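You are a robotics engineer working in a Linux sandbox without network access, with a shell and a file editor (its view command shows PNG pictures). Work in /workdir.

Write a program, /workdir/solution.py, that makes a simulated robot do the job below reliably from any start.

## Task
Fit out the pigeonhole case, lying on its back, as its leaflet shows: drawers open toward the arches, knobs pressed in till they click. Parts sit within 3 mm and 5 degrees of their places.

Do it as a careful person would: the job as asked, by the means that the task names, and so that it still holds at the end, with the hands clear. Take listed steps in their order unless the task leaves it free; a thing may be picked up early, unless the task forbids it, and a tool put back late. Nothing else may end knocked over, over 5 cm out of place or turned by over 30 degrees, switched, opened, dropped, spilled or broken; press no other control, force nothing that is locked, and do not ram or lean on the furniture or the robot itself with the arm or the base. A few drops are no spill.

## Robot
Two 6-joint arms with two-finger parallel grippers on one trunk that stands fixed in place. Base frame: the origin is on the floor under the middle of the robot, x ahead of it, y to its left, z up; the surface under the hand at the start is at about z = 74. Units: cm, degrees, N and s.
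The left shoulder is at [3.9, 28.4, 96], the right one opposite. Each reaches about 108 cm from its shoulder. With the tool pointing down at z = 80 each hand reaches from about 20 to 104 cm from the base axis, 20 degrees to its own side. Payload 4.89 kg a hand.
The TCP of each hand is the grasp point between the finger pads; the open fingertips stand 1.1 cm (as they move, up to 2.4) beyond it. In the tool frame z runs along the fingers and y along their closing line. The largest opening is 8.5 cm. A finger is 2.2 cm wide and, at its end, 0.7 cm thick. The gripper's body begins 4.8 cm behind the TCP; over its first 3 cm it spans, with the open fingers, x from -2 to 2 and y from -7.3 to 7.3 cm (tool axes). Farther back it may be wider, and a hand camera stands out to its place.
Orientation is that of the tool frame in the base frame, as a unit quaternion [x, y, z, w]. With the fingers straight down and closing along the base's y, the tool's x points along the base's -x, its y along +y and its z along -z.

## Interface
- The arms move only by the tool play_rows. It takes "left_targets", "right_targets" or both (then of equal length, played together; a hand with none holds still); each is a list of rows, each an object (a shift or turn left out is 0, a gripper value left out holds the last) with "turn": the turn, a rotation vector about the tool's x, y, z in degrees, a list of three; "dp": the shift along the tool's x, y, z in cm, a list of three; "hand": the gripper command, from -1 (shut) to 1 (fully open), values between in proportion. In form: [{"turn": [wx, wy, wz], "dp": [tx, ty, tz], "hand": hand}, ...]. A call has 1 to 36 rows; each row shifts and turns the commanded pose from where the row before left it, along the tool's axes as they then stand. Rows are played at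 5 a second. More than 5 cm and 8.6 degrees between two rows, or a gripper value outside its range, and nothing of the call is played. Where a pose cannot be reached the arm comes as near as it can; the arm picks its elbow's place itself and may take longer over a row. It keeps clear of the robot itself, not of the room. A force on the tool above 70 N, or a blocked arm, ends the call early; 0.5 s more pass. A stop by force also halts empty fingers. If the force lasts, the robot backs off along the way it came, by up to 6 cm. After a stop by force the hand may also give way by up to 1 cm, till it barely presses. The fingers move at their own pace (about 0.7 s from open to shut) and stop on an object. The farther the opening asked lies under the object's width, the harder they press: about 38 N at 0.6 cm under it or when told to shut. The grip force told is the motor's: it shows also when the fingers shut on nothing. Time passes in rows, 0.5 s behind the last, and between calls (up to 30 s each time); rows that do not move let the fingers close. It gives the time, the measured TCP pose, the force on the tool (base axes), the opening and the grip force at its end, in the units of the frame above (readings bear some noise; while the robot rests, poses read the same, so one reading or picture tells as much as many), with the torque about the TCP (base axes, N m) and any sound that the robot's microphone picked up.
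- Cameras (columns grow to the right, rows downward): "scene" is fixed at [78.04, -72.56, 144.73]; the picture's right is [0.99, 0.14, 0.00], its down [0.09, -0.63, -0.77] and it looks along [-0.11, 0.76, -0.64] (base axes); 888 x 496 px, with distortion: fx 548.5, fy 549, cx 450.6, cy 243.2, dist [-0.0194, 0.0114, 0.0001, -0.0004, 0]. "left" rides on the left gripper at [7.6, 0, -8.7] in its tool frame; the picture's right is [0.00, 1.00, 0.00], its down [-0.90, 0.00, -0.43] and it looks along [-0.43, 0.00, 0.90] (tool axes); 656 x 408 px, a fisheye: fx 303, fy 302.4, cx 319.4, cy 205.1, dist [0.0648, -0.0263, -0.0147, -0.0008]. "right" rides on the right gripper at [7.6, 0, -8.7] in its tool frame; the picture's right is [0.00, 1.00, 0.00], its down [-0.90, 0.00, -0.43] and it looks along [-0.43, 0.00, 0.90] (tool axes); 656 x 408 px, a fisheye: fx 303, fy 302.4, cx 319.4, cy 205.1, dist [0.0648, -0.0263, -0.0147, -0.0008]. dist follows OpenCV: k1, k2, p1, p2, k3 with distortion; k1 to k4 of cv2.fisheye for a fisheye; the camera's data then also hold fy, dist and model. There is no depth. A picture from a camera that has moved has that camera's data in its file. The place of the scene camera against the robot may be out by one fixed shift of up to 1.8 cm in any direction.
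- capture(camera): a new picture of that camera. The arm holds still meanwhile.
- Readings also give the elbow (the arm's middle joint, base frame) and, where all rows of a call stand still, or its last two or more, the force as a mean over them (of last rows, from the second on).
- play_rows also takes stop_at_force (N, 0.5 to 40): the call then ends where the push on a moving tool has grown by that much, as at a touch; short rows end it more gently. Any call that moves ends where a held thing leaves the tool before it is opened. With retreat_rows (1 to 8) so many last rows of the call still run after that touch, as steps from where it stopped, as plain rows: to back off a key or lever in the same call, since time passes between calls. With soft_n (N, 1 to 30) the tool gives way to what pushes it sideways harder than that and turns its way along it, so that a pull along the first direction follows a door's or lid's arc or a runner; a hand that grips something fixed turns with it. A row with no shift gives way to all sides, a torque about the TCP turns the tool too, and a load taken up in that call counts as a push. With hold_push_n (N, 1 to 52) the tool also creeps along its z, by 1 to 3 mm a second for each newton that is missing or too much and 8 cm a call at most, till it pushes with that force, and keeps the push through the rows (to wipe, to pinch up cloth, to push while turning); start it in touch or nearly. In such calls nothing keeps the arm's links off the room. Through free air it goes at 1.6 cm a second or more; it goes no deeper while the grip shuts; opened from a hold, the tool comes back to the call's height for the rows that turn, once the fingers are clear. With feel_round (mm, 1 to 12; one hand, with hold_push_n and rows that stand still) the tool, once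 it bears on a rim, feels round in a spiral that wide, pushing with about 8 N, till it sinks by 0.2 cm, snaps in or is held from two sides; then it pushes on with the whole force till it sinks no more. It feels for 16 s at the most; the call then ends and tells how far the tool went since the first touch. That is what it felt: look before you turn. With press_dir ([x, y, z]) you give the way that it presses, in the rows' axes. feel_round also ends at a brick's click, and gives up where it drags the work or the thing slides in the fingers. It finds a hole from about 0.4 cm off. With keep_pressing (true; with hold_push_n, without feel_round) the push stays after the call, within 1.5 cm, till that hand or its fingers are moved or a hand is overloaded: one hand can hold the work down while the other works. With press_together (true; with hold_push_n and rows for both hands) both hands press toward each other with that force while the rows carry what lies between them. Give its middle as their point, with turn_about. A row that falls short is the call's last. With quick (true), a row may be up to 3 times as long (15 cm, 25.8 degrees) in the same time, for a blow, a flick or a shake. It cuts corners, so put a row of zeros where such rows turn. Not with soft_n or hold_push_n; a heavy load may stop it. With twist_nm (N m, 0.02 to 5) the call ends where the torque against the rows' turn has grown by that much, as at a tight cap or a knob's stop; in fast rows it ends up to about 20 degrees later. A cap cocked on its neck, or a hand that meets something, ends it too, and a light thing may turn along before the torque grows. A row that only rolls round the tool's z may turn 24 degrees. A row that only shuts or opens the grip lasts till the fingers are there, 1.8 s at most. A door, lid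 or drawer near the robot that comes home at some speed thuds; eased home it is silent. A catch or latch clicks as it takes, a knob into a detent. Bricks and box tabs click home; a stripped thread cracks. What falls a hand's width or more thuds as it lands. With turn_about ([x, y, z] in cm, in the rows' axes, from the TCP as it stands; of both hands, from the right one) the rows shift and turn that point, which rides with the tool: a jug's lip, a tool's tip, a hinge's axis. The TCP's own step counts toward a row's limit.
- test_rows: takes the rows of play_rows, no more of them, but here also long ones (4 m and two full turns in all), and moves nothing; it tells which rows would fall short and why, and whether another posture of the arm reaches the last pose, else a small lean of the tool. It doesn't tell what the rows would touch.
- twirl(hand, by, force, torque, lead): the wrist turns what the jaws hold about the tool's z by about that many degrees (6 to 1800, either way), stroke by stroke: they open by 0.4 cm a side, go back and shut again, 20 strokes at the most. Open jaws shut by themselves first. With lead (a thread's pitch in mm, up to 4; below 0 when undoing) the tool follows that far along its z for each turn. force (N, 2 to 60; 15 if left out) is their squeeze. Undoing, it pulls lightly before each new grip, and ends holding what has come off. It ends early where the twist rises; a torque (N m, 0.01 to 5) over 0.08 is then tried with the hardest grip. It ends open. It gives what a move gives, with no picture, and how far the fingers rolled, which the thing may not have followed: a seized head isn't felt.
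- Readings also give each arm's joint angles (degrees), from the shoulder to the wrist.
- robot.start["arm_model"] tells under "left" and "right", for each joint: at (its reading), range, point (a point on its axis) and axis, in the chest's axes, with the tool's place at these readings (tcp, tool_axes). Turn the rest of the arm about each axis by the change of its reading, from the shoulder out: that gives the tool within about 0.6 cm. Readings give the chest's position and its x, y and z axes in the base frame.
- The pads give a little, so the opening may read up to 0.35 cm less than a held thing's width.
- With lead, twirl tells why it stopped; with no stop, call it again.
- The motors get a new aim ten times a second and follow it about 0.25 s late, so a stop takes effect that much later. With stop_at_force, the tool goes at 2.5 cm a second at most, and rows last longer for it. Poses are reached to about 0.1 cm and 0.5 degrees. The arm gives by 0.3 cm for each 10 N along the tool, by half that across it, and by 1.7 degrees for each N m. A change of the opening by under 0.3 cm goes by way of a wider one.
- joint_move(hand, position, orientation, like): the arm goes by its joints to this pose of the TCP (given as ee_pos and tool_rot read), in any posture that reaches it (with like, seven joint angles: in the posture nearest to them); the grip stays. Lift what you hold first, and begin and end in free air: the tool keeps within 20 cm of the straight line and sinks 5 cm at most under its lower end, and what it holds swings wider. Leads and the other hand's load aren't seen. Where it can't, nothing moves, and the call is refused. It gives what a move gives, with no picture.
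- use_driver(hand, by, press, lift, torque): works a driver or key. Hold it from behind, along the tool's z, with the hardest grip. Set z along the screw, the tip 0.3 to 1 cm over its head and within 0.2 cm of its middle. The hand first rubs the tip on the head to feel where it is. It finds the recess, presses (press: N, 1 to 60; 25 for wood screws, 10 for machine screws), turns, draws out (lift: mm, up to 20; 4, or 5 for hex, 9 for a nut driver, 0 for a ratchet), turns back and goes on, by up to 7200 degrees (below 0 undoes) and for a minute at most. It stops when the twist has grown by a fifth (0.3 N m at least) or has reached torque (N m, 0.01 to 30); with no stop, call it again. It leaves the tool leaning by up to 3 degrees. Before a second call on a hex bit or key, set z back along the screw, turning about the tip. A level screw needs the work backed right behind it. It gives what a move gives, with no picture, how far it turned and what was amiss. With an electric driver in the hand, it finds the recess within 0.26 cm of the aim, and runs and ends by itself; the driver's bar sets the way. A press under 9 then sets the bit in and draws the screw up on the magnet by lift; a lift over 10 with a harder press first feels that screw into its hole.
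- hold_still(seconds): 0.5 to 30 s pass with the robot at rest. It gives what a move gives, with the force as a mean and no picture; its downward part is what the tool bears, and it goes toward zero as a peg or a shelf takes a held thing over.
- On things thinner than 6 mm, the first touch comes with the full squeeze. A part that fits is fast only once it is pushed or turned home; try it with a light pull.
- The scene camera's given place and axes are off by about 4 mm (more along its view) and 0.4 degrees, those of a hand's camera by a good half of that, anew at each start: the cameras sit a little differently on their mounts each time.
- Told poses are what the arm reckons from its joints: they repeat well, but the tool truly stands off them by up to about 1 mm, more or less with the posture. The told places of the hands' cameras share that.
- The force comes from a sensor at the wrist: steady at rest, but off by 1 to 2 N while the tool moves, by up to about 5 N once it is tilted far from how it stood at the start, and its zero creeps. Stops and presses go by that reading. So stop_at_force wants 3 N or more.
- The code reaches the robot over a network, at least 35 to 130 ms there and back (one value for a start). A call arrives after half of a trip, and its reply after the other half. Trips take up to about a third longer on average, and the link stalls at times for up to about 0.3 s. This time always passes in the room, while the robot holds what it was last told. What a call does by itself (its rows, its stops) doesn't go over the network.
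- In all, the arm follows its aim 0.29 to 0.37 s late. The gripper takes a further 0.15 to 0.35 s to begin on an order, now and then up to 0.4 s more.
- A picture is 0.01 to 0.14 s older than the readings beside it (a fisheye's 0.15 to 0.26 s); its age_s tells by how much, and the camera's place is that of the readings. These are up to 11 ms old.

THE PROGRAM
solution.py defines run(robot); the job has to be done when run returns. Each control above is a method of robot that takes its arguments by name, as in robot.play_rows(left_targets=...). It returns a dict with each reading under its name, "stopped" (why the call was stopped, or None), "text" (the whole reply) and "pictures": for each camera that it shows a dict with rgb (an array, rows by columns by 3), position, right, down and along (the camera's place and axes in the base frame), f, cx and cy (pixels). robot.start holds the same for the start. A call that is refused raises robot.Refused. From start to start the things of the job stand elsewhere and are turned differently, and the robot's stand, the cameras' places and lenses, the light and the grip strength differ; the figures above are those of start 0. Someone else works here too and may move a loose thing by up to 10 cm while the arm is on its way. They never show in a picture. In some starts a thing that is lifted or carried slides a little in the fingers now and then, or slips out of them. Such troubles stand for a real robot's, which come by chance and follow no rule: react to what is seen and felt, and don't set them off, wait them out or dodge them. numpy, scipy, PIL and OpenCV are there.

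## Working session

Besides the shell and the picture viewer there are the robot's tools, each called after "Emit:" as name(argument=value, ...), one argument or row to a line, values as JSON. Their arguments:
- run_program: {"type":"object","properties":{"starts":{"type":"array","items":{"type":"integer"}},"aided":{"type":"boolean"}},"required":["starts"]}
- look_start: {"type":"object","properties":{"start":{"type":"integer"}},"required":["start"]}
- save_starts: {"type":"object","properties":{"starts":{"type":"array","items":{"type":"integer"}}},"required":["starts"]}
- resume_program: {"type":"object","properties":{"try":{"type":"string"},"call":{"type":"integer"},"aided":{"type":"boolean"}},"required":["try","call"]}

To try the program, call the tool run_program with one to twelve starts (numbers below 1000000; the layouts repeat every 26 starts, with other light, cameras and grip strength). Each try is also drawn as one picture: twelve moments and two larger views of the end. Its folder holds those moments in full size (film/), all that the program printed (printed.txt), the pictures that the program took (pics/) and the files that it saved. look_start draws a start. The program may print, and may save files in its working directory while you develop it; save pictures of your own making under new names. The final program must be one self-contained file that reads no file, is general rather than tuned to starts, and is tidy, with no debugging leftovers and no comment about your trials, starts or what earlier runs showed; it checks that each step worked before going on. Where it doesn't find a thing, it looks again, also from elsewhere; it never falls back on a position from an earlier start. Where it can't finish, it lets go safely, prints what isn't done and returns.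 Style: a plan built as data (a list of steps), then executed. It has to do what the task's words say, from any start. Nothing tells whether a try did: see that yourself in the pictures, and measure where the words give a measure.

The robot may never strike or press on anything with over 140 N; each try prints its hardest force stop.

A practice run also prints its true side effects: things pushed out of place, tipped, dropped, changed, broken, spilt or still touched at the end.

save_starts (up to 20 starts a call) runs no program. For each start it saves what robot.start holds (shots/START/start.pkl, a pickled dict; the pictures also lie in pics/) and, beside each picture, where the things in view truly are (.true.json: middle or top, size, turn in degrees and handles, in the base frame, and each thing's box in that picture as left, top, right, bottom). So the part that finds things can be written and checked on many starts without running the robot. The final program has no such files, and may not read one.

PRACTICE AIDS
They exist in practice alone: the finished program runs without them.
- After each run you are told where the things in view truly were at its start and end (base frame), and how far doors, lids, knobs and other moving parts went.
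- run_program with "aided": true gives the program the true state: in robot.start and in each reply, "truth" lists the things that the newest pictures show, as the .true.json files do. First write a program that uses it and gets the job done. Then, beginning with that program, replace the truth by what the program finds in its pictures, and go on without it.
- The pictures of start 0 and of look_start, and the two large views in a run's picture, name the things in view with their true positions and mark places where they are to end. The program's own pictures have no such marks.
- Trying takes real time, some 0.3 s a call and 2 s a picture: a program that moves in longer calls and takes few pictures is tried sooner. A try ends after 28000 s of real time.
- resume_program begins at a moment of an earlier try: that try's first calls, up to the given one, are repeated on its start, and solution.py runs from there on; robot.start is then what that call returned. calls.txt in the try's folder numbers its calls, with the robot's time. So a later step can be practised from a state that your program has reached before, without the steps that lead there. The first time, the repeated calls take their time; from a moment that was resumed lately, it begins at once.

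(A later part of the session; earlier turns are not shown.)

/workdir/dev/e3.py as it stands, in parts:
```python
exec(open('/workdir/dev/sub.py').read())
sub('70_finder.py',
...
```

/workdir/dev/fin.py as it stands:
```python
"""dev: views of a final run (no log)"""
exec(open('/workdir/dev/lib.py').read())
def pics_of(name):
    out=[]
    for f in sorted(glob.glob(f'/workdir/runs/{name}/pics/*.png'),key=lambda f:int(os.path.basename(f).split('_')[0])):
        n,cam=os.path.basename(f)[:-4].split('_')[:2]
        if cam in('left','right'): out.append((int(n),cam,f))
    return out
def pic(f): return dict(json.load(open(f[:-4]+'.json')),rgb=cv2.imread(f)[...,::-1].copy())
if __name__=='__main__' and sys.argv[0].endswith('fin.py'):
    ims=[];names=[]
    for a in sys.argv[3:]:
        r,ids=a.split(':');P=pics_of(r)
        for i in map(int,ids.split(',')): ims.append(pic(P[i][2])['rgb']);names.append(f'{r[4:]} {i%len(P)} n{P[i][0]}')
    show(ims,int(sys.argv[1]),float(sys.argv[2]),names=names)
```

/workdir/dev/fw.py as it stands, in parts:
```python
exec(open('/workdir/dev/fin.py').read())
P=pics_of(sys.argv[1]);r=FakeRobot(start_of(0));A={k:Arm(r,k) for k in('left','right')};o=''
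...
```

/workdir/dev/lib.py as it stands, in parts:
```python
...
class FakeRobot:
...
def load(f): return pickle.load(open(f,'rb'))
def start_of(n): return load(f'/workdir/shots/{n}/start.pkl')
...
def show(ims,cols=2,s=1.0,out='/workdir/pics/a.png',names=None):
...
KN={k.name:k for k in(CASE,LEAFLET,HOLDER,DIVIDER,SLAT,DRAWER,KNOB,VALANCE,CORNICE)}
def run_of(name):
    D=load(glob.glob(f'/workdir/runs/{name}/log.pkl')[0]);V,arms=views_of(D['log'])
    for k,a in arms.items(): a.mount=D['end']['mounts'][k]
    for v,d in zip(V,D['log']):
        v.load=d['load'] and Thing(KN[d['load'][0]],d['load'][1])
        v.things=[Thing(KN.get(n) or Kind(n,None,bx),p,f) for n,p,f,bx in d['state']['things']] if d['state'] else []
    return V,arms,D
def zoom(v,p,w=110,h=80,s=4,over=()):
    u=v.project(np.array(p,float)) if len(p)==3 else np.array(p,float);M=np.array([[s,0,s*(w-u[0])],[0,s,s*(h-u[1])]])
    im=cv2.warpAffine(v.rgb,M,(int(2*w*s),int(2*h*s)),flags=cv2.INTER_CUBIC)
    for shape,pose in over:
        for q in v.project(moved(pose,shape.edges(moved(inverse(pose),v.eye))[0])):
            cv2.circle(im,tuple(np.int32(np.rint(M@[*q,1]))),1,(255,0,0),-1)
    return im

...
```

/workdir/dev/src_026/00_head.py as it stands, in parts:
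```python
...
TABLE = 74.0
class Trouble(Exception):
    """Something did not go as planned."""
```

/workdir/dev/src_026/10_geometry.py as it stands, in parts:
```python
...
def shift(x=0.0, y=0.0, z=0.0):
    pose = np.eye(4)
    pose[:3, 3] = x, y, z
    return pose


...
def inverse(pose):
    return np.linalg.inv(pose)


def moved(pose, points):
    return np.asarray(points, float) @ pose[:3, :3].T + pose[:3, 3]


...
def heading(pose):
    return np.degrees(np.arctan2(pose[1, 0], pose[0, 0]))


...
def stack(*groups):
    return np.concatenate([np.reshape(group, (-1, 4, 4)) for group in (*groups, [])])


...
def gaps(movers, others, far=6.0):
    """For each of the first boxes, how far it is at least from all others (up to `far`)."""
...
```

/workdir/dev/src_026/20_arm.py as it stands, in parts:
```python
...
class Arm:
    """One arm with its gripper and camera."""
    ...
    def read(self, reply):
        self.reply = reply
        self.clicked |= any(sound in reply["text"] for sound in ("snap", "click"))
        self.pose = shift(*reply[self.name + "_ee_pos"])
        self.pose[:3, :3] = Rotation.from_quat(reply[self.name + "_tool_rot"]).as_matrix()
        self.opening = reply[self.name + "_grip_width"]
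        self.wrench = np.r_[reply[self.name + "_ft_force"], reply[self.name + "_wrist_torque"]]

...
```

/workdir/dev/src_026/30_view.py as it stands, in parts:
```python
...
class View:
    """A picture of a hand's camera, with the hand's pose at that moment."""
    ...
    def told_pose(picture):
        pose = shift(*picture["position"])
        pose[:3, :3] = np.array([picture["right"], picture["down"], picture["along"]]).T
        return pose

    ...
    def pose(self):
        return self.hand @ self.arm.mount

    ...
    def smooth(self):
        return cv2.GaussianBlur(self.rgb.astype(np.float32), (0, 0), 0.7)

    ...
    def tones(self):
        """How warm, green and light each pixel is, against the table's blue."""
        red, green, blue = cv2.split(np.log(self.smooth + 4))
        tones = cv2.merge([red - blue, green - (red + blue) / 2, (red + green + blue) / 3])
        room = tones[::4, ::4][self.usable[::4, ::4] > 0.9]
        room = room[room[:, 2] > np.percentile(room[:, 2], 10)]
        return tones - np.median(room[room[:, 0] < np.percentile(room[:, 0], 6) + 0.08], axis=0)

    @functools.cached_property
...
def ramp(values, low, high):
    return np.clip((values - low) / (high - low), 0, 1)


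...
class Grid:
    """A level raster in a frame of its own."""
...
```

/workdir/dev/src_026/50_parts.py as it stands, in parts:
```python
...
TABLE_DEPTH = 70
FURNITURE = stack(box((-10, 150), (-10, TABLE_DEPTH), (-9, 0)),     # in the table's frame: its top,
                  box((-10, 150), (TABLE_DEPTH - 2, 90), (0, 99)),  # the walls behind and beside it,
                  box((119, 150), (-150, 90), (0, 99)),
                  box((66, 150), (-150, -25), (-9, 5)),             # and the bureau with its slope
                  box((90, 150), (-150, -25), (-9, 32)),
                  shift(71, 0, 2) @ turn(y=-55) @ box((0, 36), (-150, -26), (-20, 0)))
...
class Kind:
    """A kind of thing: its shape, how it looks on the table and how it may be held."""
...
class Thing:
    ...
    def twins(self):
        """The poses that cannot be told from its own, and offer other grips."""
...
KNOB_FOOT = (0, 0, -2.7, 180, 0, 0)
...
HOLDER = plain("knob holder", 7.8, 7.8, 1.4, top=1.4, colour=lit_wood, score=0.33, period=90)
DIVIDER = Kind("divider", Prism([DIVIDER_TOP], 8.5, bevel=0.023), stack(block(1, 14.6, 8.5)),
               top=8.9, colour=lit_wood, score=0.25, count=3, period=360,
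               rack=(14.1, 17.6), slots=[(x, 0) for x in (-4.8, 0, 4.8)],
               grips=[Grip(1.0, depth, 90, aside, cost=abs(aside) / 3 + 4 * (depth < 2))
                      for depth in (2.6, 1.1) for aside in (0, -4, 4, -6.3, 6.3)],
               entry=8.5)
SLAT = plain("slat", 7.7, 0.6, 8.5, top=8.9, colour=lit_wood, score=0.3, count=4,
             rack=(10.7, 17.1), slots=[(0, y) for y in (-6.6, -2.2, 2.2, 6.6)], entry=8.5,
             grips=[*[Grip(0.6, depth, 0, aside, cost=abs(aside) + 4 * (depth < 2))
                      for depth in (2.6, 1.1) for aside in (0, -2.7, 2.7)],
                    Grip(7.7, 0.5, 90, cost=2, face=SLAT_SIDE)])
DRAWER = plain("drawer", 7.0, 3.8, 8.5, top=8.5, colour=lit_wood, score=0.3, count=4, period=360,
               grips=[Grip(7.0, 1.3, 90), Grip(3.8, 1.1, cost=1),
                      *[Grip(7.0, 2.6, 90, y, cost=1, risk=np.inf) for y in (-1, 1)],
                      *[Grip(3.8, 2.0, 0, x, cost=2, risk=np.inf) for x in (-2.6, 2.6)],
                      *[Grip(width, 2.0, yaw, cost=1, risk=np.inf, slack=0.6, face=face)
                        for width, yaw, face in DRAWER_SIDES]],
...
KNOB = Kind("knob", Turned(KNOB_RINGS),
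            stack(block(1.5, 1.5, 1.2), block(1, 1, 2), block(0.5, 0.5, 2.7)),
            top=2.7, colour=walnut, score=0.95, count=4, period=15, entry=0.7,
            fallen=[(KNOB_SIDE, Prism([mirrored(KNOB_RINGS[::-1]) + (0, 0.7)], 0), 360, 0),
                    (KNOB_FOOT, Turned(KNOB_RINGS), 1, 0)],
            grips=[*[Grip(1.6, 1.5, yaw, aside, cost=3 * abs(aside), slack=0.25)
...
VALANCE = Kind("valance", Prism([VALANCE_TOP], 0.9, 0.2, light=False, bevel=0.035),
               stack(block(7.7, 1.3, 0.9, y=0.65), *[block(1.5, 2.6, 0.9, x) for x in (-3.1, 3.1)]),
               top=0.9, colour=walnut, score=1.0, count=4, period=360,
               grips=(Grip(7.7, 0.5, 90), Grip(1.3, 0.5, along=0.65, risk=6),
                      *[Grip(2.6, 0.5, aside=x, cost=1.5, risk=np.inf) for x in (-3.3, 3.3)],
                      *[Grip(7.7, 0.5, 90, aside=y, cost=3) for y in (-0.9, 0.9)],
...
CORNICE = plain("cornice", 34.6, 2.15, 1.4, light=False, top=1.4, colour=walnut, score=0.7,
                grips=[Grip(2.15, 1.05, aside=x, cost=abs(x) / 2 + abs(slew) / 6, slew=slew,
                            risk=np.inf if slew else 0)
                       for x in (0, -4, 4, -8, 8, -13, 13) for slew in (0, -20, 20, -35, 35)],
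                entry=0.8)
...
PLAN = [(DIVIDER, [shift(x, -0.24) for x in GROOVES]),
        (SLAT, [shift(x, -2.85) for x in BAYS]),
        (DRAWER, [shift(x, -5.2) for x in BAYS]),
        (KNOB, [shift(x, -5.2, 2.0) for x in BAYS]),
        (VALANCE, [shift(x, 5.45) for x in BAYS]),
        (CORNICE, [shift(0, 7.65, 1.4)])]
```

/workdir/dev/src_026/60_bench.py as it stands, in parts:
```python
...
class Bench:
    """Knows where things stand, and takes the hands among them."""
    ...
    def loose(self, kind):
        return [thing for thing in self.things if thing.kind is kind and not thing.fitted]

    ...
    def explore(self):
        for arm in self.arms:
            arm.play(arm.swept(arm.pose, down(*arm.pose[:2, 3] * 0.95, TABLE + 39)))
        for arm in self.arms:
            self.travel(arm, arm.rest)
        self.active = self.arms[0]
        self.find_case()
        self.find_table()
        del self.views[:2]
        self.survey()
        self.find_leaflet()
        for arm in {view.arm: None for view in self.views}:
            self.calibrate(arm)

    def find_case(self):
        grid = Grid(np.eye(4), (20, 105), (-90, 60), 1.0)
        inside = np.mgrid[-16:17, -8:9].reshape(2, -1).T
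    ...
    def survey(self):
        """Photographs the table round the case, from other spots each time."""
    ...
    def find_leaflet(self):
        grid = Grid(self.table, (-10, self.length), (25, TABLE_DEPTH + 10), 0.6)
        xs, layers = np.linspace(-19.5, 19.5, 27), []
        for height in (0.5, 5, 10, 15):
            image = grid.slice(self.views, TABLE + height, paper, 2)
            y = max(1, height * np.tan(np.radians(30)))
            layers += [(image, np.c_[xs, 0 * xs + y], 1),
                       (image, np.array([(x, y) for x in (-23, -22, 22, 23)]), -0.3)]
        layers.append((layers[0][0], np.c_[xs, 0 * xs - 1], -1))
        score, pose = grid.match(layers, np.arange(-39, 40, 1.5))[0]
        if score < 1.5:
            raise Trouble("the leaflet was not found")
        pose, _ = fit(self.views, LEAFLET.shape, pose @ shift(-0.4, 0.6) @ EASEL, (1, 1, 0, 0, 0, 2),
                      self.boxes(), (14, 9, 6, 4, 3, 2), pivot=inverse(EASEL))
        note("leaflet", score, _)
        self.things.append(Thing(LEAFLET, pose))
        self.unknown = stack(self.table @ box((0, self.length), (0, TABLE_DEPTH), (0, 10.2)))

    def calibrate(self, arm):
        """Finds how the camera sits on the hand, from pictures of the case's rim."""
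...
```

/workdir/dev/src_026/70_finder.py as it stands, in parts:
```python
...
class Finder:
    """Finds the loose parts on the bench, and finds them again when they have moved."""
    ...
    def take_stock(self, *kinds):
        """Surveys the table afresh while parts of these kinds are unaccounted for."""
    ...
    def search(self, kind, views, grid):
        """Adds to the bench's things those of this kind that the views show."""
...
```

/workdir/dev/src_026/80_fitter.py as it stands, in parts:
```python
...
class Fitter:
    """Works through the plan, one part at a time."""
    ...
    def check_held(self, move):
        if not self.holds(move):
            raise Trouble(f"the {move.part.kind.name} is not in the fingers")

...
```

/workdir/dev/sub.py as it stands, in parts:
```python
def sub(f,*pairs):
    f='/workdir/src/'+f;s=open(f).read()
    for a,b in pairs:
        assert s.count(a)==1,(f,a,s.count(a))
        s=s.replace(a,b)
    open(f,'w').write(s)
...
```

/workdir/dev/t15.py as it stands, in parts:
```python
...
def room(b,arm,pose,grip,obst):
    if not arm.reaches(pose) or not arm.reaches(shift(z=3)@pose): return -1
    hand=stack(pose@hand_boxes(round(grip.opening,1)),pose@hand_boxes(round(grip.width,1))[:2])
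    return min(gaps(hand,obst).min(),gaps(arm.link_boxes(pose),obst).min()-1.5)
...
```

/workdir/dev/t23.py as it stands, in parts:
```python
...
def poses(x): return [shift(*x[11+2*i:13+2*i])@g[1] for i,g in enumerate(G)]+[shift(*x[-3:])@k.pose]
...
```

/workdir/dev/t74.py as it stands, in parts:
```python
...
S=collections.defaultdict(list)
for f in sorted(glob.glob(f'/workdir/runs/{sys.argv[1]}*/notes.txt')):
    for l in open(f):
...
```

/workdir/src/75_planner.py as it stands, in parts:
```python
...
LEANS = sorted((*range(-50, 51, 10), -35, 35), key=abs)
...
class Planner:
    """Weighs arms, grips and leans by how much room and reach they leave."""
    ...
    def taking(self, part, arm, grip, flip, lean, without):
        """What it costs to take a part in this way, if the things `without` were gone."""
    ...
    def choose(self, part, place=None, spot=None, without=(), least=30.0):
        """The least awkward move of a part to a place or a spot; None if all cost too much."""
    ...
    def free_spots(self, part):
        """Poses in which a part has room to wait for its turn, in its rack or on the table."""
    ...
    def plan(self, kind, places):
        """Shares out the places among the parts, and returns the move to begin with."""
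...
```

View /workdir/pics/a.png

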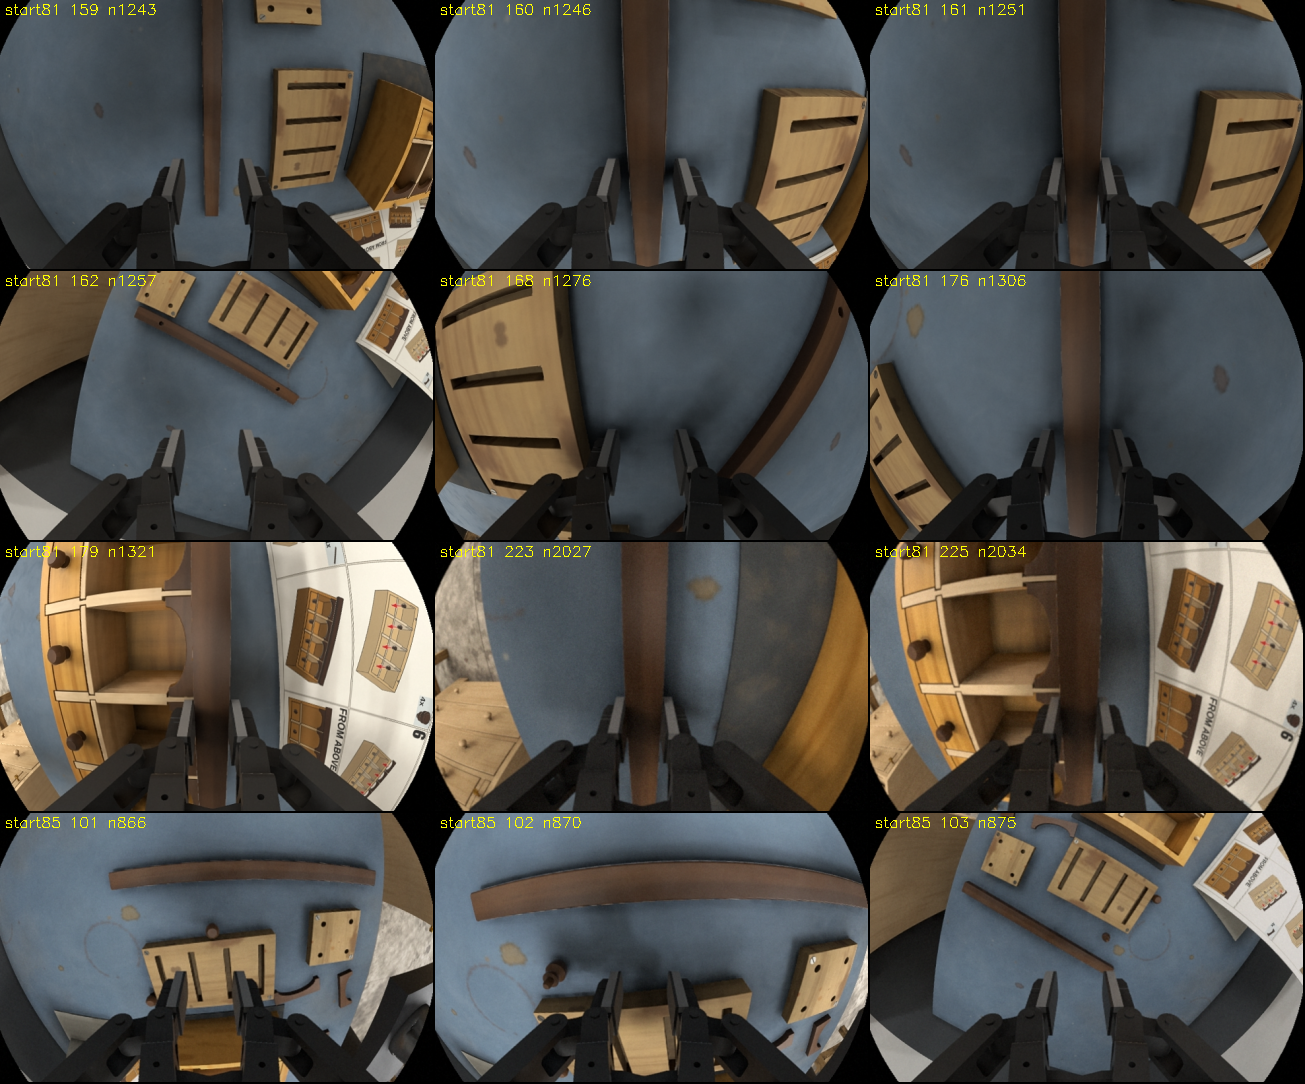

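```bash
cd /workdir && export OMP_NUM_THREADS=1 && cat >> dev/fin.py <<'E'
def replay(name,n):
    """a bench whose looks are served from a final run's pictures"""
    P=pics_of(name);st=dict(start_of(n%26));st['pictures']={c:pic(f) for _,c,f in P[:2]}
    told={a:Arm(FakeRobot(start_of(n%26)),a).mount for a in('left','right')}
    b=Bench(FakeRobot(st));b.next=2
    def view(i,opening=8.5):
        _,c,f=P[i];arm=[a for a in b.arms if a.name==c][0];p=pic(f)
        arm.pose=View.told_pose(p)@inverse(told[c]);U,_,Vt=np.linalg.svd(arm.pose[:3,:3]);arm.pose[:3,:3]=U@Vt;arm.opening=opening;return View(p,arm)
    for a in b.arms:
        def play(poses,opening=None,a=a,**k): a.pose=poses[-1]
        def look(a=a):
            v=view(b.next);assert v.arm is a,b.next;b.next+=1;return v
        a.play,a.look=play,look
    b.view=view;return b
E
cat > dev/t90.py <<'E'
exec(open('/workdir/dev/fin.py').read())
def note(*a):
    if LOUD: print(*a)
LOUD=False
b=replay('026_start85',85);b.explore();f=Fitter(b);f.finder.take_stock(DIVIDER, SLAT, DRAWER, HOLDER, CORNICE, VALANCE, KNOB)
for t in b.loose(KNOB): print(t.pose[:3,3],t.tilt)
for K,pl in PLAN[:3]:
    for t,p in zip(b.loose(K),pl): t.pose=b.case.pose@p;t.fitted=True
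ks=b.loose(KNOB);near=lambda x,y:min(ks,key=lambda t:np.hypot(t.pose[0,3]-x,t.pose[1,3]-y))
for (x,y),p in zip(((64,-53),(29,-59),(62,-60)),(PLAN[3][1][k] for k in (0,1,2))): t=near(x,y);t.pose=b.case.pose@p;t.fitted=True
b.things.remove(near(51,-70));LOUD=True
V=[b.view(i,3.0) for i in range(103,107)]
f.finder.search(KNOB,V,Grid(shift(51,-70,TABLE),(-35,35),(-35,35),0.2))
k=b.loose(KNOB)[0];print(k.pose[:3,3],k.tilt,[(t.kind.name,gaps(k.boxes,t.boxes).min().round(1)) for t in b.things if t is not k and gaps(k.boxes,t.boxes).min()<5])
show([zoom(b.view(i,3.0),k.pose[:3,3],40,40,4) for i in (102,103,104,105,106)]+[zoom(b.view(101,3.0),(51,-70,75),40,40,4)],3)
pickle.dump(dict(things=[(t.kind.name,t.pose,t.fitted,t.kind.boxes) for t in b.things],table=b.table,length=b.length),open('/workdir/dev/s85.pkl','wb'))
b.active=b.arms[1];T=time.time()
try: print(f.planner.plan(KNOB,[PLAN[3][1][3]]))
except Trouble as t: print(t,time.time()-T)
E
python dev/t90.py 2>&1 | cut -c1-200
```

```text
Traceback (most recent call last):
  File "/workdir/dev/t90.py", line 5, in <module>
    b=replay('026_start85',85);b.explore();f=Fitter(b);f.finder.take_stock(DIVIDER, SLAT, DRAWER, HOLDER, CORNICE, VALANCE, KNOB)
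                               ~~~~~~~~~^^
  File "/workdir/src/60_bench.py", line 84, in explore
    self.find_case()
    ~~~~~~~~~~~~~~^^
  File "/workdir/src/60_bench.py", line 97, in find_case
    image = grid.slice(self.views, RIM - 4, orange, 1)
  File "/workdir/src/30_view.py", line 162, in slice
    total += weight * colour(*cv2.split(sample(view.tones, pixels)))
                                               ^^^^^^^^^^
  File "/workdir/src/30_view.py", line 71, in tones
    room = room[room[:, 2] > np.percentile(room[:, 2], 10)]
                             ~~~~~~~~~~~~~^^^^^^^^^^^^^^^^
IndexError: index -1 is out of bounds for axis 0 with size 0
```

View /workdir/pics/a.png

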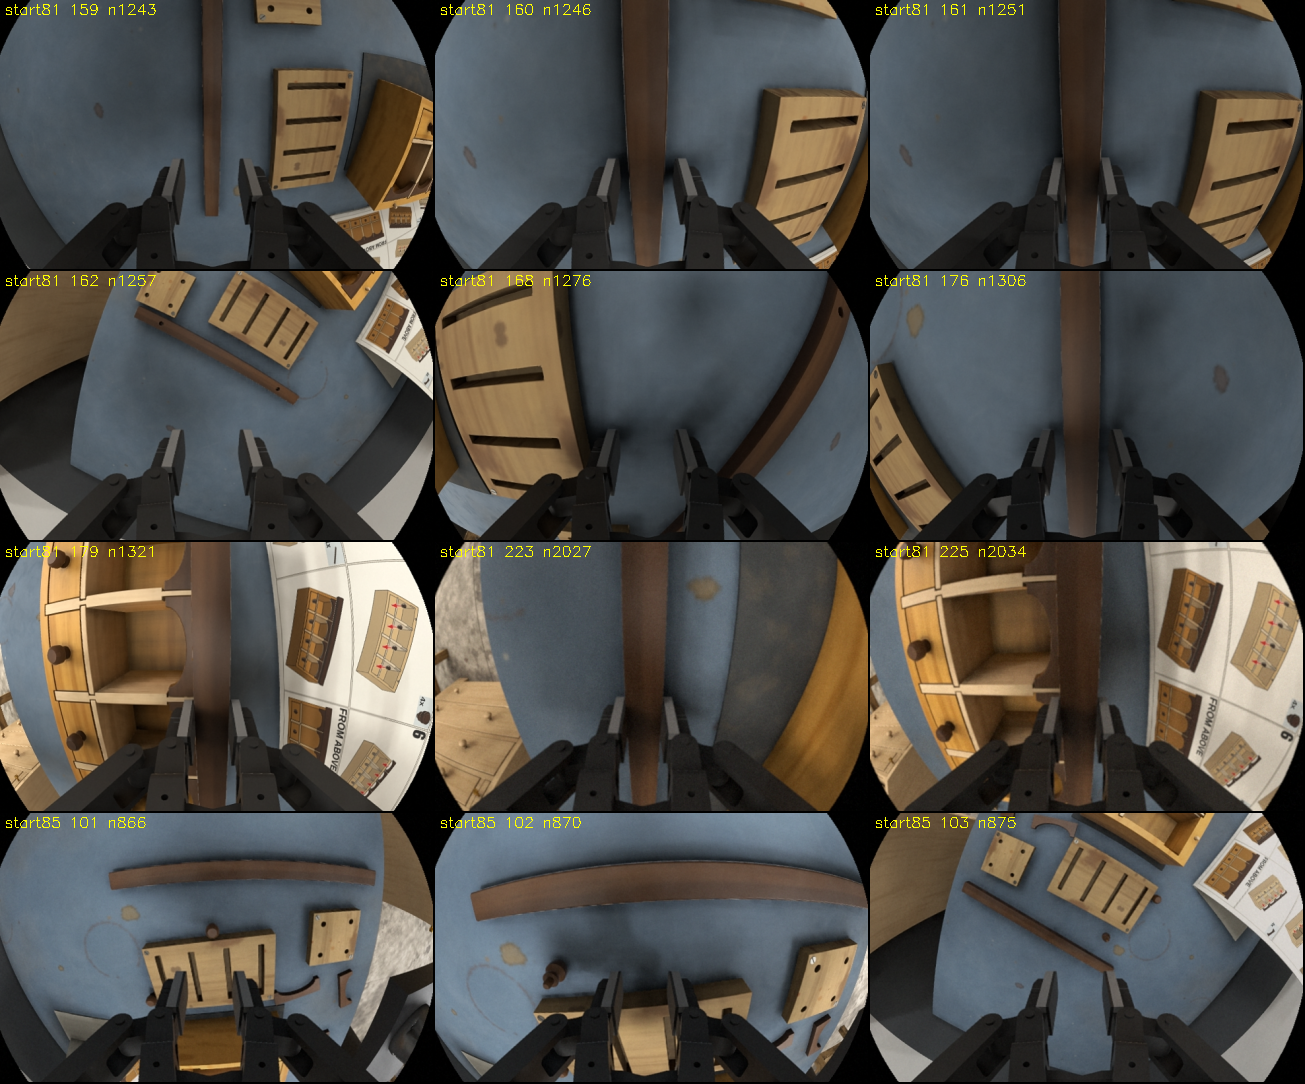

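```bash
cd /workdir && export OMP_NUM_THREADS=1 && python - <<'E'
s=open('dev/fin.py').read()
s=s.replace("    b=Bench(FakeRobot(st));b.next=2","""    for c in told:
        h=View.told_pose(st['pictures'][c])@inverse(told[c]);st[c+'_ee_pos']=h[:3,3];st[c+'_tool_rot']=Rotation.from_matrix(h[:3,:3]).as_quat()
    b=Bench(FakeRobot(st));b.next=2""")
open('dev/fin.py','w').write(s)
E
python dev/t90.py 2>&1 | cut -c1-200 | tail -25
```

```text
[ 63.74 -52.63  76.7 ] 0.0
[ 27.92 -58.88  76.7 ] 0.0
[ 50.62 -69.56  76.7 ] 0.0
[ 60.87 -59.83  76.7 ] 0.0
cand knob 3 1.5538872 0.839572192513369 [ 60.85 -59.84  76.7 ] 0.0
cand knob 4 1.4247134 0.4635036496350365 [ 56.65 -71.17  76.7 ] 0.0
cand knob 1 1.1802226 0.6527777777777778 [ 28.57 -53.92  76.7 ] 0.0
cand knob 3 1.1054924 0.3933333333333333 [ 30.65 -40.03  76.7 ] 0.0
cand knob 2 1.0589085 0.4740740740740741 [ 30.98 -45.3   76.7 ] 0.0
cand knob 3 1.000811 0.3415841584158416 [ 36.69 -48.28  76.7 ] 0.0
cand knob 4 1.1504316 0.5913461538461539 [ 56.29 -70.94  75.01] 78.946645070995
cand knob 0 0.9938362 0.0 [ 70.68 -53.34  74.97] 79.0
cand knob 1 0.9580051 0.6 [ 23.31 -45.32  74.94] 79.0
cand knob 4 1.9505056 1.0 [ 56.91 -71.15  74.1 ] 179.47301505675208
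[ 56.91 -71.15  74.1 ] 179.47301505675208 [('rack', np.float64(1.9)), ('cornice', np.float64(3.9))]
no knob can be taken to its place 130.55009198188782
```

View /workdir/pics/a.png

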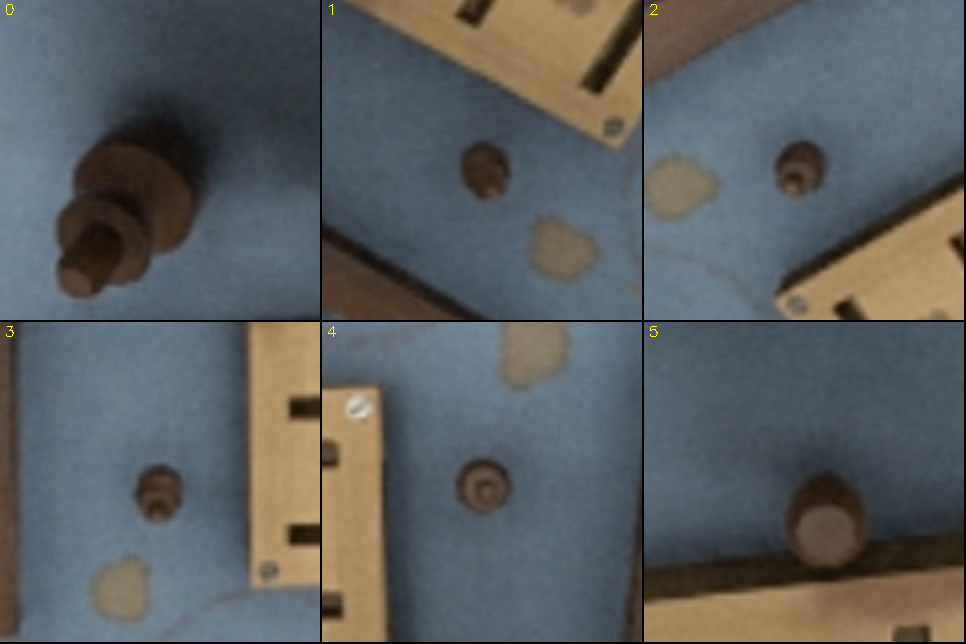

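```bash
cd /workdir && export OMP_NUM_THREADS=1 && cat > dev/t91.py <<'E'
exec(open('/workdir/dev/fin.py').read())
def note(*a): pass
def state(f,n):
    D=load(f);b=Bench(FakeRobot(start_of(n%26)));b.things=[Thing(KN.get(k) or Kind(k,None,bx),p,ft) for k,p,ft,bx in D['things']]
    b.case=b.things[0];b.table,b.length=D['table'],D['length'];b.room=stack(b.room,b.table@FURNITURE);b.active=b.arms[1];return b
if __name__=='__main__':
  b=state('/workdir/dev/s85.pkl',85);P=Planner(b);k=b.loose(KNOB)[0];place=PLAN[3][1][3]
  g=[g for g in KNOB.grips if g.face==KNOB_FOOT][0]
  for tw in k.twins[:8]:
    t=Thing(KNOB,tw);print([(l,round(c,1)) for l in LEANS for fl in (0,180) if (c:=P.taking(t,b.arms[1],g,fl,l,(k,)))<30 and abs(l)>=30])
  S=P.free_spots(k);print(len(S))
  for s in S[:12]:
    m2=P.choose(Thing(KNOB,s),place,None,[k],15);m1=[m.cost for tw in k.twins if (m:=P.choose(Thing(KNOB,tw),None,s,[k],40))]
    print(s[:3,3],s[:3,2],m2 and round(m2.cost,1),np.round(m1,1))
E
python dev/t91.py 2>&1 | sed 's/np.float64//g' | cut -c1-200
```

```text
[(-30, (1.5)), (-30, (1.5)), (30, (1.5)), (30, (2.3)), (-35, (1.8)), (-35, (1.8)), (35, (1.8)), (35, (2.9)), (-40, (4.7)), (-40, (2.0)), (40, (2.0)), (40, (7.0))]
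[]
[]
[]
[(-30, (1.5)), (-30, (1.5)), (30, (2.3)), (30, (1.5)), (-35, (1.8)), (-35, (1.8)), (35, (2.8)), (35, (1.8)), (-40, (2.0)), (-40, (4.7)), (40, (7.0)), (40, (2.0))]
[]
[]
[]
40
[62.67 -5.03 74.74] [-0.98  0.02 -0.17] None []
[66.67 -5.1  74.74] [-0.68  0.71 -0.17] 5.3 []
[66.6  -9.1  74.74] [ 0.98 -0.02 -0.17] None []
[66.6  -9.1  74.74] [-0.71 -0.68 -0.17] None []
[70.67 -5.17 74.74] [ 0.02  0.98 -0.17] 5.3 []
[70.67 -5.17 74.74] [ 0.68 -0.71 -0.17] None []
[38.67 -4.61 74.74] [ 0.68 -0.71 -0.17] 11.0 []
[ 66.53 -13.1   74.74] [-0.02 -0.98 -0.17] 5.3 []
[38.6  -8.61 74.74] [ 0.02  0.98 -0.17] 8.1 []
[ 66.46 -17.1   74.74] [-0.71 -0.68 -0.17] None []
[34.67 -4.54 74.74] [ 0.71  0.68 -0.17] 6.5 []
[34.67 -4.54 74.74] [-0.02 -0.98 -0.17] 5.3 []
```

```bash
cd /workdir && export OMP_NUM_THREADS=1 && cat > dev/t92.py <<'E'
exec(open('/workdir/dev/lib.py').read())
import re
runs=sorted(glob.glob('/workdir/runs/01[89]_start*')+glob.glob('/workdir/runs/02[123]_start*'));print(len(runs))
for f in runs:
    if not os.path.exists(f+'/notes.txt'): continue
    L=open(f+'/notes.txt').read().split('\n');hits=[k for k,l in enumerate(L) if 'left the tool' in l or 'not in the fingers' in l and 'left the tool' not in ''.join(L[k-2:k])]
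    if not hits: continue
    D=load(f+'/log.pkl') if os.path.exists(f+'/log.pkl') else None
    for k in hits:
        mv=[l for l in L[:k] if ' move ' in l][-1];kind=mv.split()[4];t,c,v=L[k].split()[:3];v=int(v[1:])
        sh=[l for l in L[:k] if ' shut ' in l or ' move ' in l][-1];dc=int(c[1:])-int(sh.split()[1][1:]) if ' shut ' in sh else 'pre'
        row=re.search(r'row (\d+)',L[k]);o=''
        if D:
            case=D['end']['things'][0][1];I=inverse(case);a=moved(I,D['log'][v]['hand'][:3,3])
            nx=[d for d in D['log'][v+1:] if d['tag'].startswith('pick')]
            tr=[x for d in D['log'][v+1:v+4] for x in (d['truth'] or []) if isinstance(x,dict) and kind in x['name']]
            old=[x['centre'] for d in D['log'][:v+1] for x in (d['truth'] or []) if isinstance(x,dict) and kind in x['name']]
            new=[x['centre'] for x in tr if min([np.linalg.norm(np.subtract(x['centre'],q)) for q in old] or [9])>0.3]
            o=f'from {a[:2].round()} to {moved(I,new[0]).round(1) if new else None} place {mv.split()[5]}'
        print(os.path.basename(f).replace('_start','_'),kind,'calls after shut',dc,'row',row and row.group(1),o)
E
python dev/t92.py 2>&1 | cut -c1-150
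```

```text
54
019_15 valance calls after shut 2 row 9 from [ 17. -13.] to [ 19.3 -12.8  -8.9] place -12.30
019_15 cornice calls after shut pre row None from [47.  4.] to None place True
019_15 cornice calls after shut 1 row None from [ -8. -20.] to None place 0.00
019_19 knob calls after shut pre row None from [26. -9.] to None place 12.30
019_2 slat calls after shut 1 row 13 from [26.  3.] to [26.3  3.5 -3.9] place 4.10
019_4 slat calls after shut 1 row None from [-25.  16.] to [-24.5  15.8  -3.8] place 4.10
021_27 divider calls after shut 1 row None from [-28.   1.] to [-28.6   1.2  -3.8] place 0.00
021_31 slat calls after shut 1 row 12 from [27.  5.] to None place 4.10
021_31 drawer calls after shut 1 row 12 from [ -7. -19.] to None place -4.10
021_39 valance calls after shut 5 row 10 from [ 20. -11.] to [-31.3  12.8  -8.9] place True
022_30 slat calls after shut 1 row 13 from [-25.  16.] to [-22.9  18.   -7. ] place 4.10
022_32 drawer calls after shut 1 row 13 from [-19. -17.] to None place -12.30
022_45 slat calls after shut 1 row 11 from [26. -0.] to None place -4.10
022_45 valance calls after shut 1 row 13 from [ 41. -19.] to [ 42.3 -22.3  -8.9] place -4.10
022_45 valance calls after shut 1 row 14 from [ 11. -13.] to [ 10.9 -13.9  -8. ] place -12.30
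022_51 valance calls after shut 2 row 23 from [  7. -13.] to [-31.   14.8  -8.9] place True
022_51 cornice calls after shut 1 row 8 from [36. -6.] to None place 0.00
023_55 drawer calls after shut 1 row 10 from [  6. -26.] to [  6.4 -25.3  -5.1] place 12.30
023_67 valance calls after shut 2 row 4 from [ 20. -21.] to [  7.9 -23.1  -8.9] place 12.30
023_69 slat calls after shut 1 row 12 from [22. 14.] to None place -12.30
023_69 drawer calls after shut 1 row 12 from [ -6. -24.] to [-11.8 -31.1  -7.4] place -12.30
023_73 slat calls after shut 1 row None from [28.  1.] to None place -4.10
023_73 cornice calls after shut pre row None from [49.  9.] to None place True
```

```bash
cd /workdir && export OMP_NUM_THREADS=1 && for f in $(grep -l "no valance" runs/01[89]_*/printed.txt runs/02[123]_*/printed.txt); do d=$(dirname $f); echo $d; grep -v -E "feel|cand|hardest|divider" $d/notes.txt | grep -B9 -m1 -E "trouble the valance|trouble the .* hand did" | cut -c1-170; done; python dev/fin.py 3 0.66 026_start78:131,132,133,134,135,179
```

```text
runs/018_start1
1547s c1019 v140   > play_rows ['stop_at_force'] stopped in row 8 (right hand): F
1547s c1019 v140 push 0.51 [-1.30 -0.30 0.40 0.03 -0.17 0.00]
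1551s c1021 v140   > play_rows ['stop_at_force'] stopped in row 3 (right hand): F
1551s c1021 v140 push 0.51 [-0.80 0.00 -0.20 0.01 -0.11 -0.01]
1556s c1023 v140   > play_rows ['stop_at_force'] stopped in row 4 (right hand): F
1556s c1023 v140 push 0.51 [-1.00 0.00 0.00 -0.01 -0.11 -0.01]
1560s c1025 v140   > play_rows ['stop_at_force'] stopped in row 3 (right hand): F
1560s c1025 v140 push 0.51 [-1.20 -0.30 -0.10 0.06 -0.12 0.00]
1563s c1028 v141 placed 0.51 False
1563s c1028 v141 trouble the valance stands proud
runs/022_start45
1452s c866 v127 front 0.82 [0.01 -0.00 0.00 0.00 0.00 0.00]
1473s c881 v127   > play_rows [] heard: snap
1476s c883 v127 rest 0 0 0 -0.30 -0.05
1480s c887 v128 placed 0.00 0.85 [-0.04 -0.06 0.00 0.00 0.00 -0.00]
1482s c888 v128 move valance -4.10 right [82.54 -48.05 74.90] 0.00 G(7.7,0.5,90,0.0,0.0) -90.00 0.00 0.00
1490s c892 v129 pick 0.69 0.74 [0.05 -0.05 0.00 0.00 0.00 0.37]
1498s c895 v130 pick 0.67 0.68 [0.03 0.02 0.00 0.00 0.00 -0.11]
1501s c898 v131 shut 7.72 [-0.01 -0.00 -0.02 0.00 -0.05 0.00] 0.62 [-0.00 0.02 -0.00 -0.00 0.00 -0.00]
1505s c899 v131   > play_rows [] stopped in row 13 (right hand): the held thing left the tool; the commanded pose is now the measured one
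1505s c899 v131 trouble the valance is not in the fingers
```

View /workdir/pics/a.png

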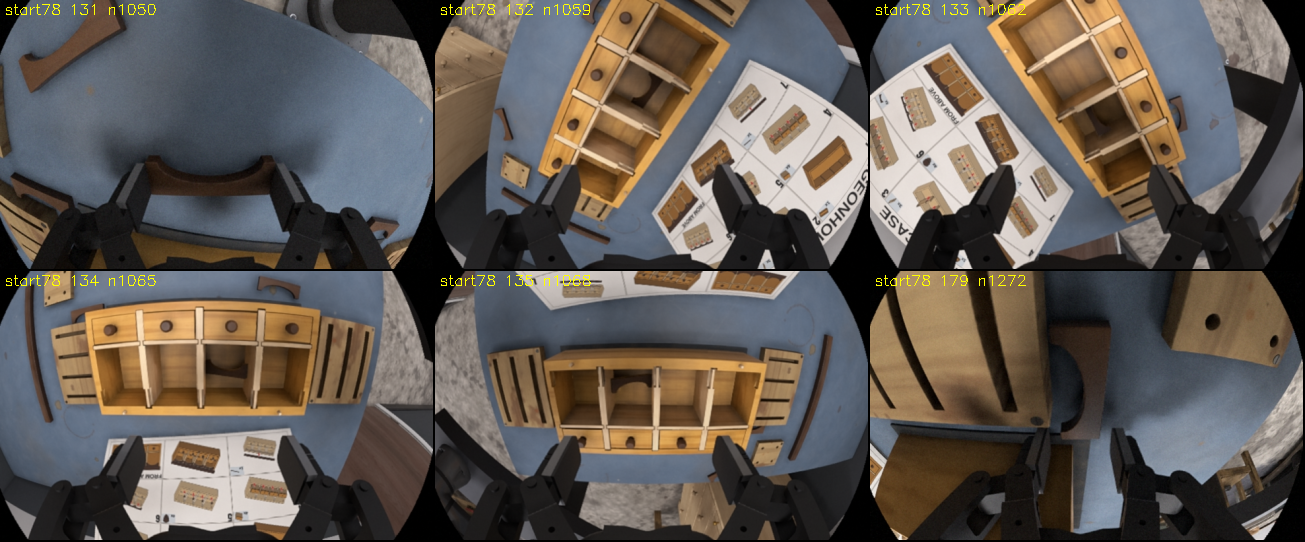

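Emit:
save_starts(
  starts=[1000,1001,1002,1003,1004,1005,1006,1007,1008,1009,1010,1011,1012,1013,1014,1015,1016,1017,1018,1019],
)

```text
shots/1000: start.pkl, pics/000_scene.true.json, pics/000_right.true.json, pics/000_left.true.json
shots/1001: start.pkl, pics/000_scene.true.json, pics/000_right.true.json, pics/000_left.true.json
shots/1002: start.pkl, pics/000_scene.true.json, pics/000_right.true.json, pics/000_left.true.json
shots/1003: start.pkl, pics/000_scene.true.json, pics/000_right.true.json, pics/000_left.true.json
shots/1004: start.pkl, pics/000_scene.true.json, pics/000_right.true.json, pics/000_left.true.json
shots/1005: start.pkl, pics/000_scene.true.json, pics/000_right.true.json, pics/000_left.true.json
shots/1006: start.pkl, pics/000_scene.true.json, pics/000_right.true.json, pics/000_left.true.json
shots/1007: start.pkl, pics/000_scene.true.json, pics/000_right.true.json, pics/000_left.true.json
shots/1008: start.pkl, pics/000_scene.true.json, pics/000_right.true.json, pics/000_left.true.json
shots/1009: start.pkl, pics/000_scene.true.json, pics/000_right.true.json, pics/000_left.true.json
shots/1010: start.pkl, pics/000_scene.true.json, pics/000_right.true.json, pics/000_left.true.json
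shots/1011: start.pkl, pics/000_scene.true.json, pics/000_right.true.json, pics/000_left.true.json
shots/1012: start.pkl, pics/000_scene.true.json, pics/000_right.true.json, pics/000_left.true.json
shots/1013: start.pkl, pics/000_scene.true.json, pics/000_right.true.json, pics/000_left.true.json
shots/1014: start.pkl, pics/000_scene.true.json, pics/000_right.true.json, pics/000_left.true.json
shots/1015: start.pkl, pics/000_scene.true.json, pics/000_right.true.json, pics/000_left.true.json
shots/1016: start.pkl, pics/000_scene.true.json, pics/000_right.true.json, pics/000_left.true.json
shots/1017: start.pkl, pics/000_scene.true.json, pics/000_right.true.json, pics/000_left.true.json
shots/1018: start.pkl, pics/000_scene.true.json, pics/000_right.true.json, pics/000_left.true.json
shots/1019: start.pkl, pics/000_scene.true.json, pics/000_right.true.json, pics/000_left.true.json
```

```bash
cd /workdir && ls shots | wc -l && cat > dev/t93.py <<'E'
exec(open('/workdir/dev/fin.py').read())
def note(*a): print(*a)
b=replay('026_start87',87)
try: b.explore()
except Trouble as t: print(t)
print(b.next)
for v in b.views:
    hot=(v.rgb.min(2)>150)&(v.usable>0.9)&(v.tones[...,2]>0.5)
    t=v.tones[hot];tb=(abs(v.tones[...,0])<0.05)&(v.usable>0.9)
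    print(v.arm.name,'paper',np.median(v.rgb[hot],0) if hot.any() else None,np.percentile(t,[10,50,90],axis=0).T[0] if hot.any() else '','table',np.median(v.rgb[tb],0))
E
export OMP_NUM_THREADS=1; python dev/t93.py
```

```text
46
the leaflet was not found
15
left paper [255. 236. 177.] [0.31 0.34 0.35] table [134. 125. 132.]
left paper [255. 247. 219.] [0.09 0.12 0.16] table [139. 129. 135.]
left paper [255. 237. 210.] [0.13 0.16 0.22] table [134. 125. 130.]
left paper [255. 215. 190.] [0.2  0.25 0.29] table [114. 105. 110.]
right paper [255. 255. 255.] [0.33 0.33 0.37] table [113. 134. 159.]
right paper [252. 248. 237.] [0.32 0.34 0.52] table [109. 130. 154.]
left paper [255. 242. 215.] [0.11 0.13 0.15] table [145. 134. 139.]
left paper [255. 249. 219.] [0.06 0.11 0.16] table [143. 133. 138.]
left paper [255. 239. 211.] [0.09 0.14 0.17] table [142. 131. 137.]
left paper [255. 251. 223.] [0.08 0.11 0.17] table [140. 131. 137.]
left paper None  table [171. 160. 166.]
left paper [255. 250. 221.] [0.08 0.1  0.2 ] table [134. 124. 130.]
left paper [255. 254. 235.] [0.02 0.04 0.14] table [139. 129. 135.]
```

```bash
cd /workdir && export OMP_NUM_THREADS=1 && cat > dev/e.py <<'E'
exec(open('/workdir/dev/sub.py').read())
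sub('30_view.py',('''        return tones - np.median(room[room[:, 0] < np.percentile(room[:, 0], 6) + 0.08], axis=0)
''','''        tones -= np.median(room[room[:, 0] < np.percentile(room[:, 0], 6) + 0.08], axis=0)
        burnt = ramp(self.smooth[..., 0], 240, 252)     # where red is at its limit, it is warmer than it looks
        tones[..., 0] += burnt * np.maximum(0.4 - tones[..., 0], 0)
        return tones
'''.replace("     # where red is at its limit, it is warmer than it looks","     # there it is warmer than it looks")))
sub('60_bench.py',('''        self.survey()
        self.find_leaflet()
''','''        self.survey()
        while not self.find_leaflet():
            if self.survey() > 1:
                raise Trouble("the leaflet was not found")
'''))
E
sed -i '/^sub(.60_bench/,$d' dev/e.py; cat >> dev/e.py <<'E'
sub('60_bench.py',('''        del self.views[:2]
        self.survey()
        self.find_leaflet()
''','''        del self.views[:2]
        for _ in range(3):
            self.survey()
            if self.find_leaflet():
                break
        else:
            raise Trouble("the leaflet was not found")
'''),('''        if score < 1.5:
            raise Trouble("the leaflet was not found")
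''','''        if score < 1.5:
            return False
'''),('''(0, TABLE_DEPTH), (0, 10.2)))
''','''(0, TABLE_DEPTH), (0, 10.2)))
        return True
'''))
E
python dev/e.py; cat > dev/t93.py <<'E'
exec(open('/workdir/dev/fin.py').read())
def note(*a):
    if a[0]!='cand': print(*a)
b=replay('026_start87',87);b.calibrate=lambda a:None
b.explore();f=Finder(b);b.survey=lambda:None
for a in b.arms: a.look=None
b.look_at=lambda *a,**k:[]
f.take_stock(DIVIDER, SLAT, DRAWER, HOLDER, CORNICE, VALANCE, KNOB)
for t in b.things: print(t.kind.name,t.pose[:3,3],round(heading(t.pose)),round(t.tilt),end='; ')
E
python dev/t93.py 2>&1 | tail -12; cat > dev/t94.py <<'E'
exec(open('/workdir/dev/fin.py').read())
r=FakeRobot(start_of(0));A={k:Arm(r,k) for k in('left','right')};R=[];seen=set()
for f in sorted(glob.glob('/workdir/shots/*/pics/000_[lr]*.png')+glob.glob('/workdir/runs/*/pics/000_[lr]*.png')):
    n=int(f.split('/')[3].split('start')[-1].split('_')[0]) if f.split('/')[3].split('start')[-1].split('_')[0].isdigit() else -1;c='left' if 'left' in f else 'right'
    if (n,c) in seen or n<0: continue
    seen.add((n,c));v=View(pic(f),A[c]);m=(abs(v.tones[...,0])<0.05)&(v.usable>0.9)
    t=np.median(v.rgb[m],0);noise=np.median(abs(v.rgb[m][:,1]-v.smooth[m][:,1]))
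    R.append((n,c,t,np.log(t[0]/t[2]),np.log(t[1])-np.log(t[0]*t[2])/2,t.mean(),(v.rgb[...,0][v.usable>.9]>250).mean(),noise))
print(len(R))
for k,name in ((3,'warm'),(4,'green'),(5,'level'),(6,'clip'),(7,'noise')):
    S=sorted(R,key=lambda r:r[k]);print(name,[(r[0],r[1][0],round(float(r[k]),2)) for r in S[:4]+[S[len(S)//2]]+S[-5:]])
E
python dev/t94.py
```

```text
leaflet 4.110142 0.8926282051282052
rack divider 0.42324284 [0.87 0.88 0.84] [49.03 37.1  74.  ]
rack slat 0.42252237 [0.82 0.8  0.86 0.87] [87.96 -1.2  74.  ]
case [68.47 16.39 83.3 ] -45 0; leaflet [88.67 20.57 74.5 ] -36 60; rack [49.03 37.1  75.9 ] -46 0; divider [45.54 40.54 82.9 ] -45 0; divider [48.91 37.14 82.9 ] -45 0; divider [52.31 33.75 82.9 ] -45 0; rack [87.96 -1.2  75.9 ] -46 0; slat [83.26 -5.95 82.9 ] -45 0; slat [86.36 -2.81 82.9 ] -45 0; slat [89.44  0.33 82.9 ] -45 0; slat [92.56  3.44 82.9 ] -44 0; drawer [54.23 11.34 82.5 ] -42 0; drawer [45.53 15.42 82.5 ] -40 0; drawer [50.92  1.89 82.5 ] -58 0; drawer [29.43 26.19 82.5 ] -103 0; knob holder [ 77.7  -16.12  75.4 ] -45 0; cornice [ 94.04 -13.9   75.4 ] 46 0; valance [39.54 22.98 74.9 ] 2 0; valance [64.54 -0.77 74.9 ] -72 0; valance [107.24 -10.74  74.9 ] 130 0; valance [ 69.98 -11.76  74.9 ] -33 0; knob [59.72  1.46 76.7 ] 143 0; knob [58.9  -4.32 76.7 ] 143 0; knob [63.04 -7.32 76.7 ] -37 0; knob [ 72.51 -20.76  76.7 ] 143 0; 184
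warm [(52, 'r', -0.48), (45, 'l', -0.47), (22, 'r', -0.42), (35, 'r', -0.41), (30, 'r', -0.27), (79, 'r', -0.12), (14, 'l', -0.11), (79, 'l', -0.11), (1006, 'l', -0.1), (87, 'l', 0.03)]
green [(87, 'l', -0.06), (2, 'l', -0.03), (5, 'r', -0.03), (1017, 'l', -0.03), (16, 'l', 0.0), (62, 'r', 0.03), (22, 'r', 0.03), (62, 'l', 0.03), (52, 'r', 0.05), (45, 'l', 0.06)]
level [(22, 'l', 74.0), (81, 'l', 75.33), (55, 'l', 78.0), (48, 'l', 84.67), (1014, 'l', 114.33), (7, 'r', 149.67), (4, 'r', 150.67), (1013, 'l', 151.67), (1007, 'l', 153.67), (1015, 'l', 161.33)]
clip [(0, 'r', 0.0), (6, 'l', 0.0), (1, 'l', 0.0), (1, 'r', 0.0), (6, 'r', 0.0), (1006, 'l', 0.15), (50, 'l', 0.18), (1015, 'l', 0.18), (42, 'l', 0.2), (87, 'l', 0.23)]
noise [(51, 'r', 0.28), (1004, 'r', 0.3), (78, 'l', 0.3), (85, 'l', 0.3), (21, 'r', 0.5), (27, 'r', 0.95), (23, 'r', 0.95), (10, 'l', 0.97), (4, 'l', 0.98), (71, 'l', 0.98)]
```

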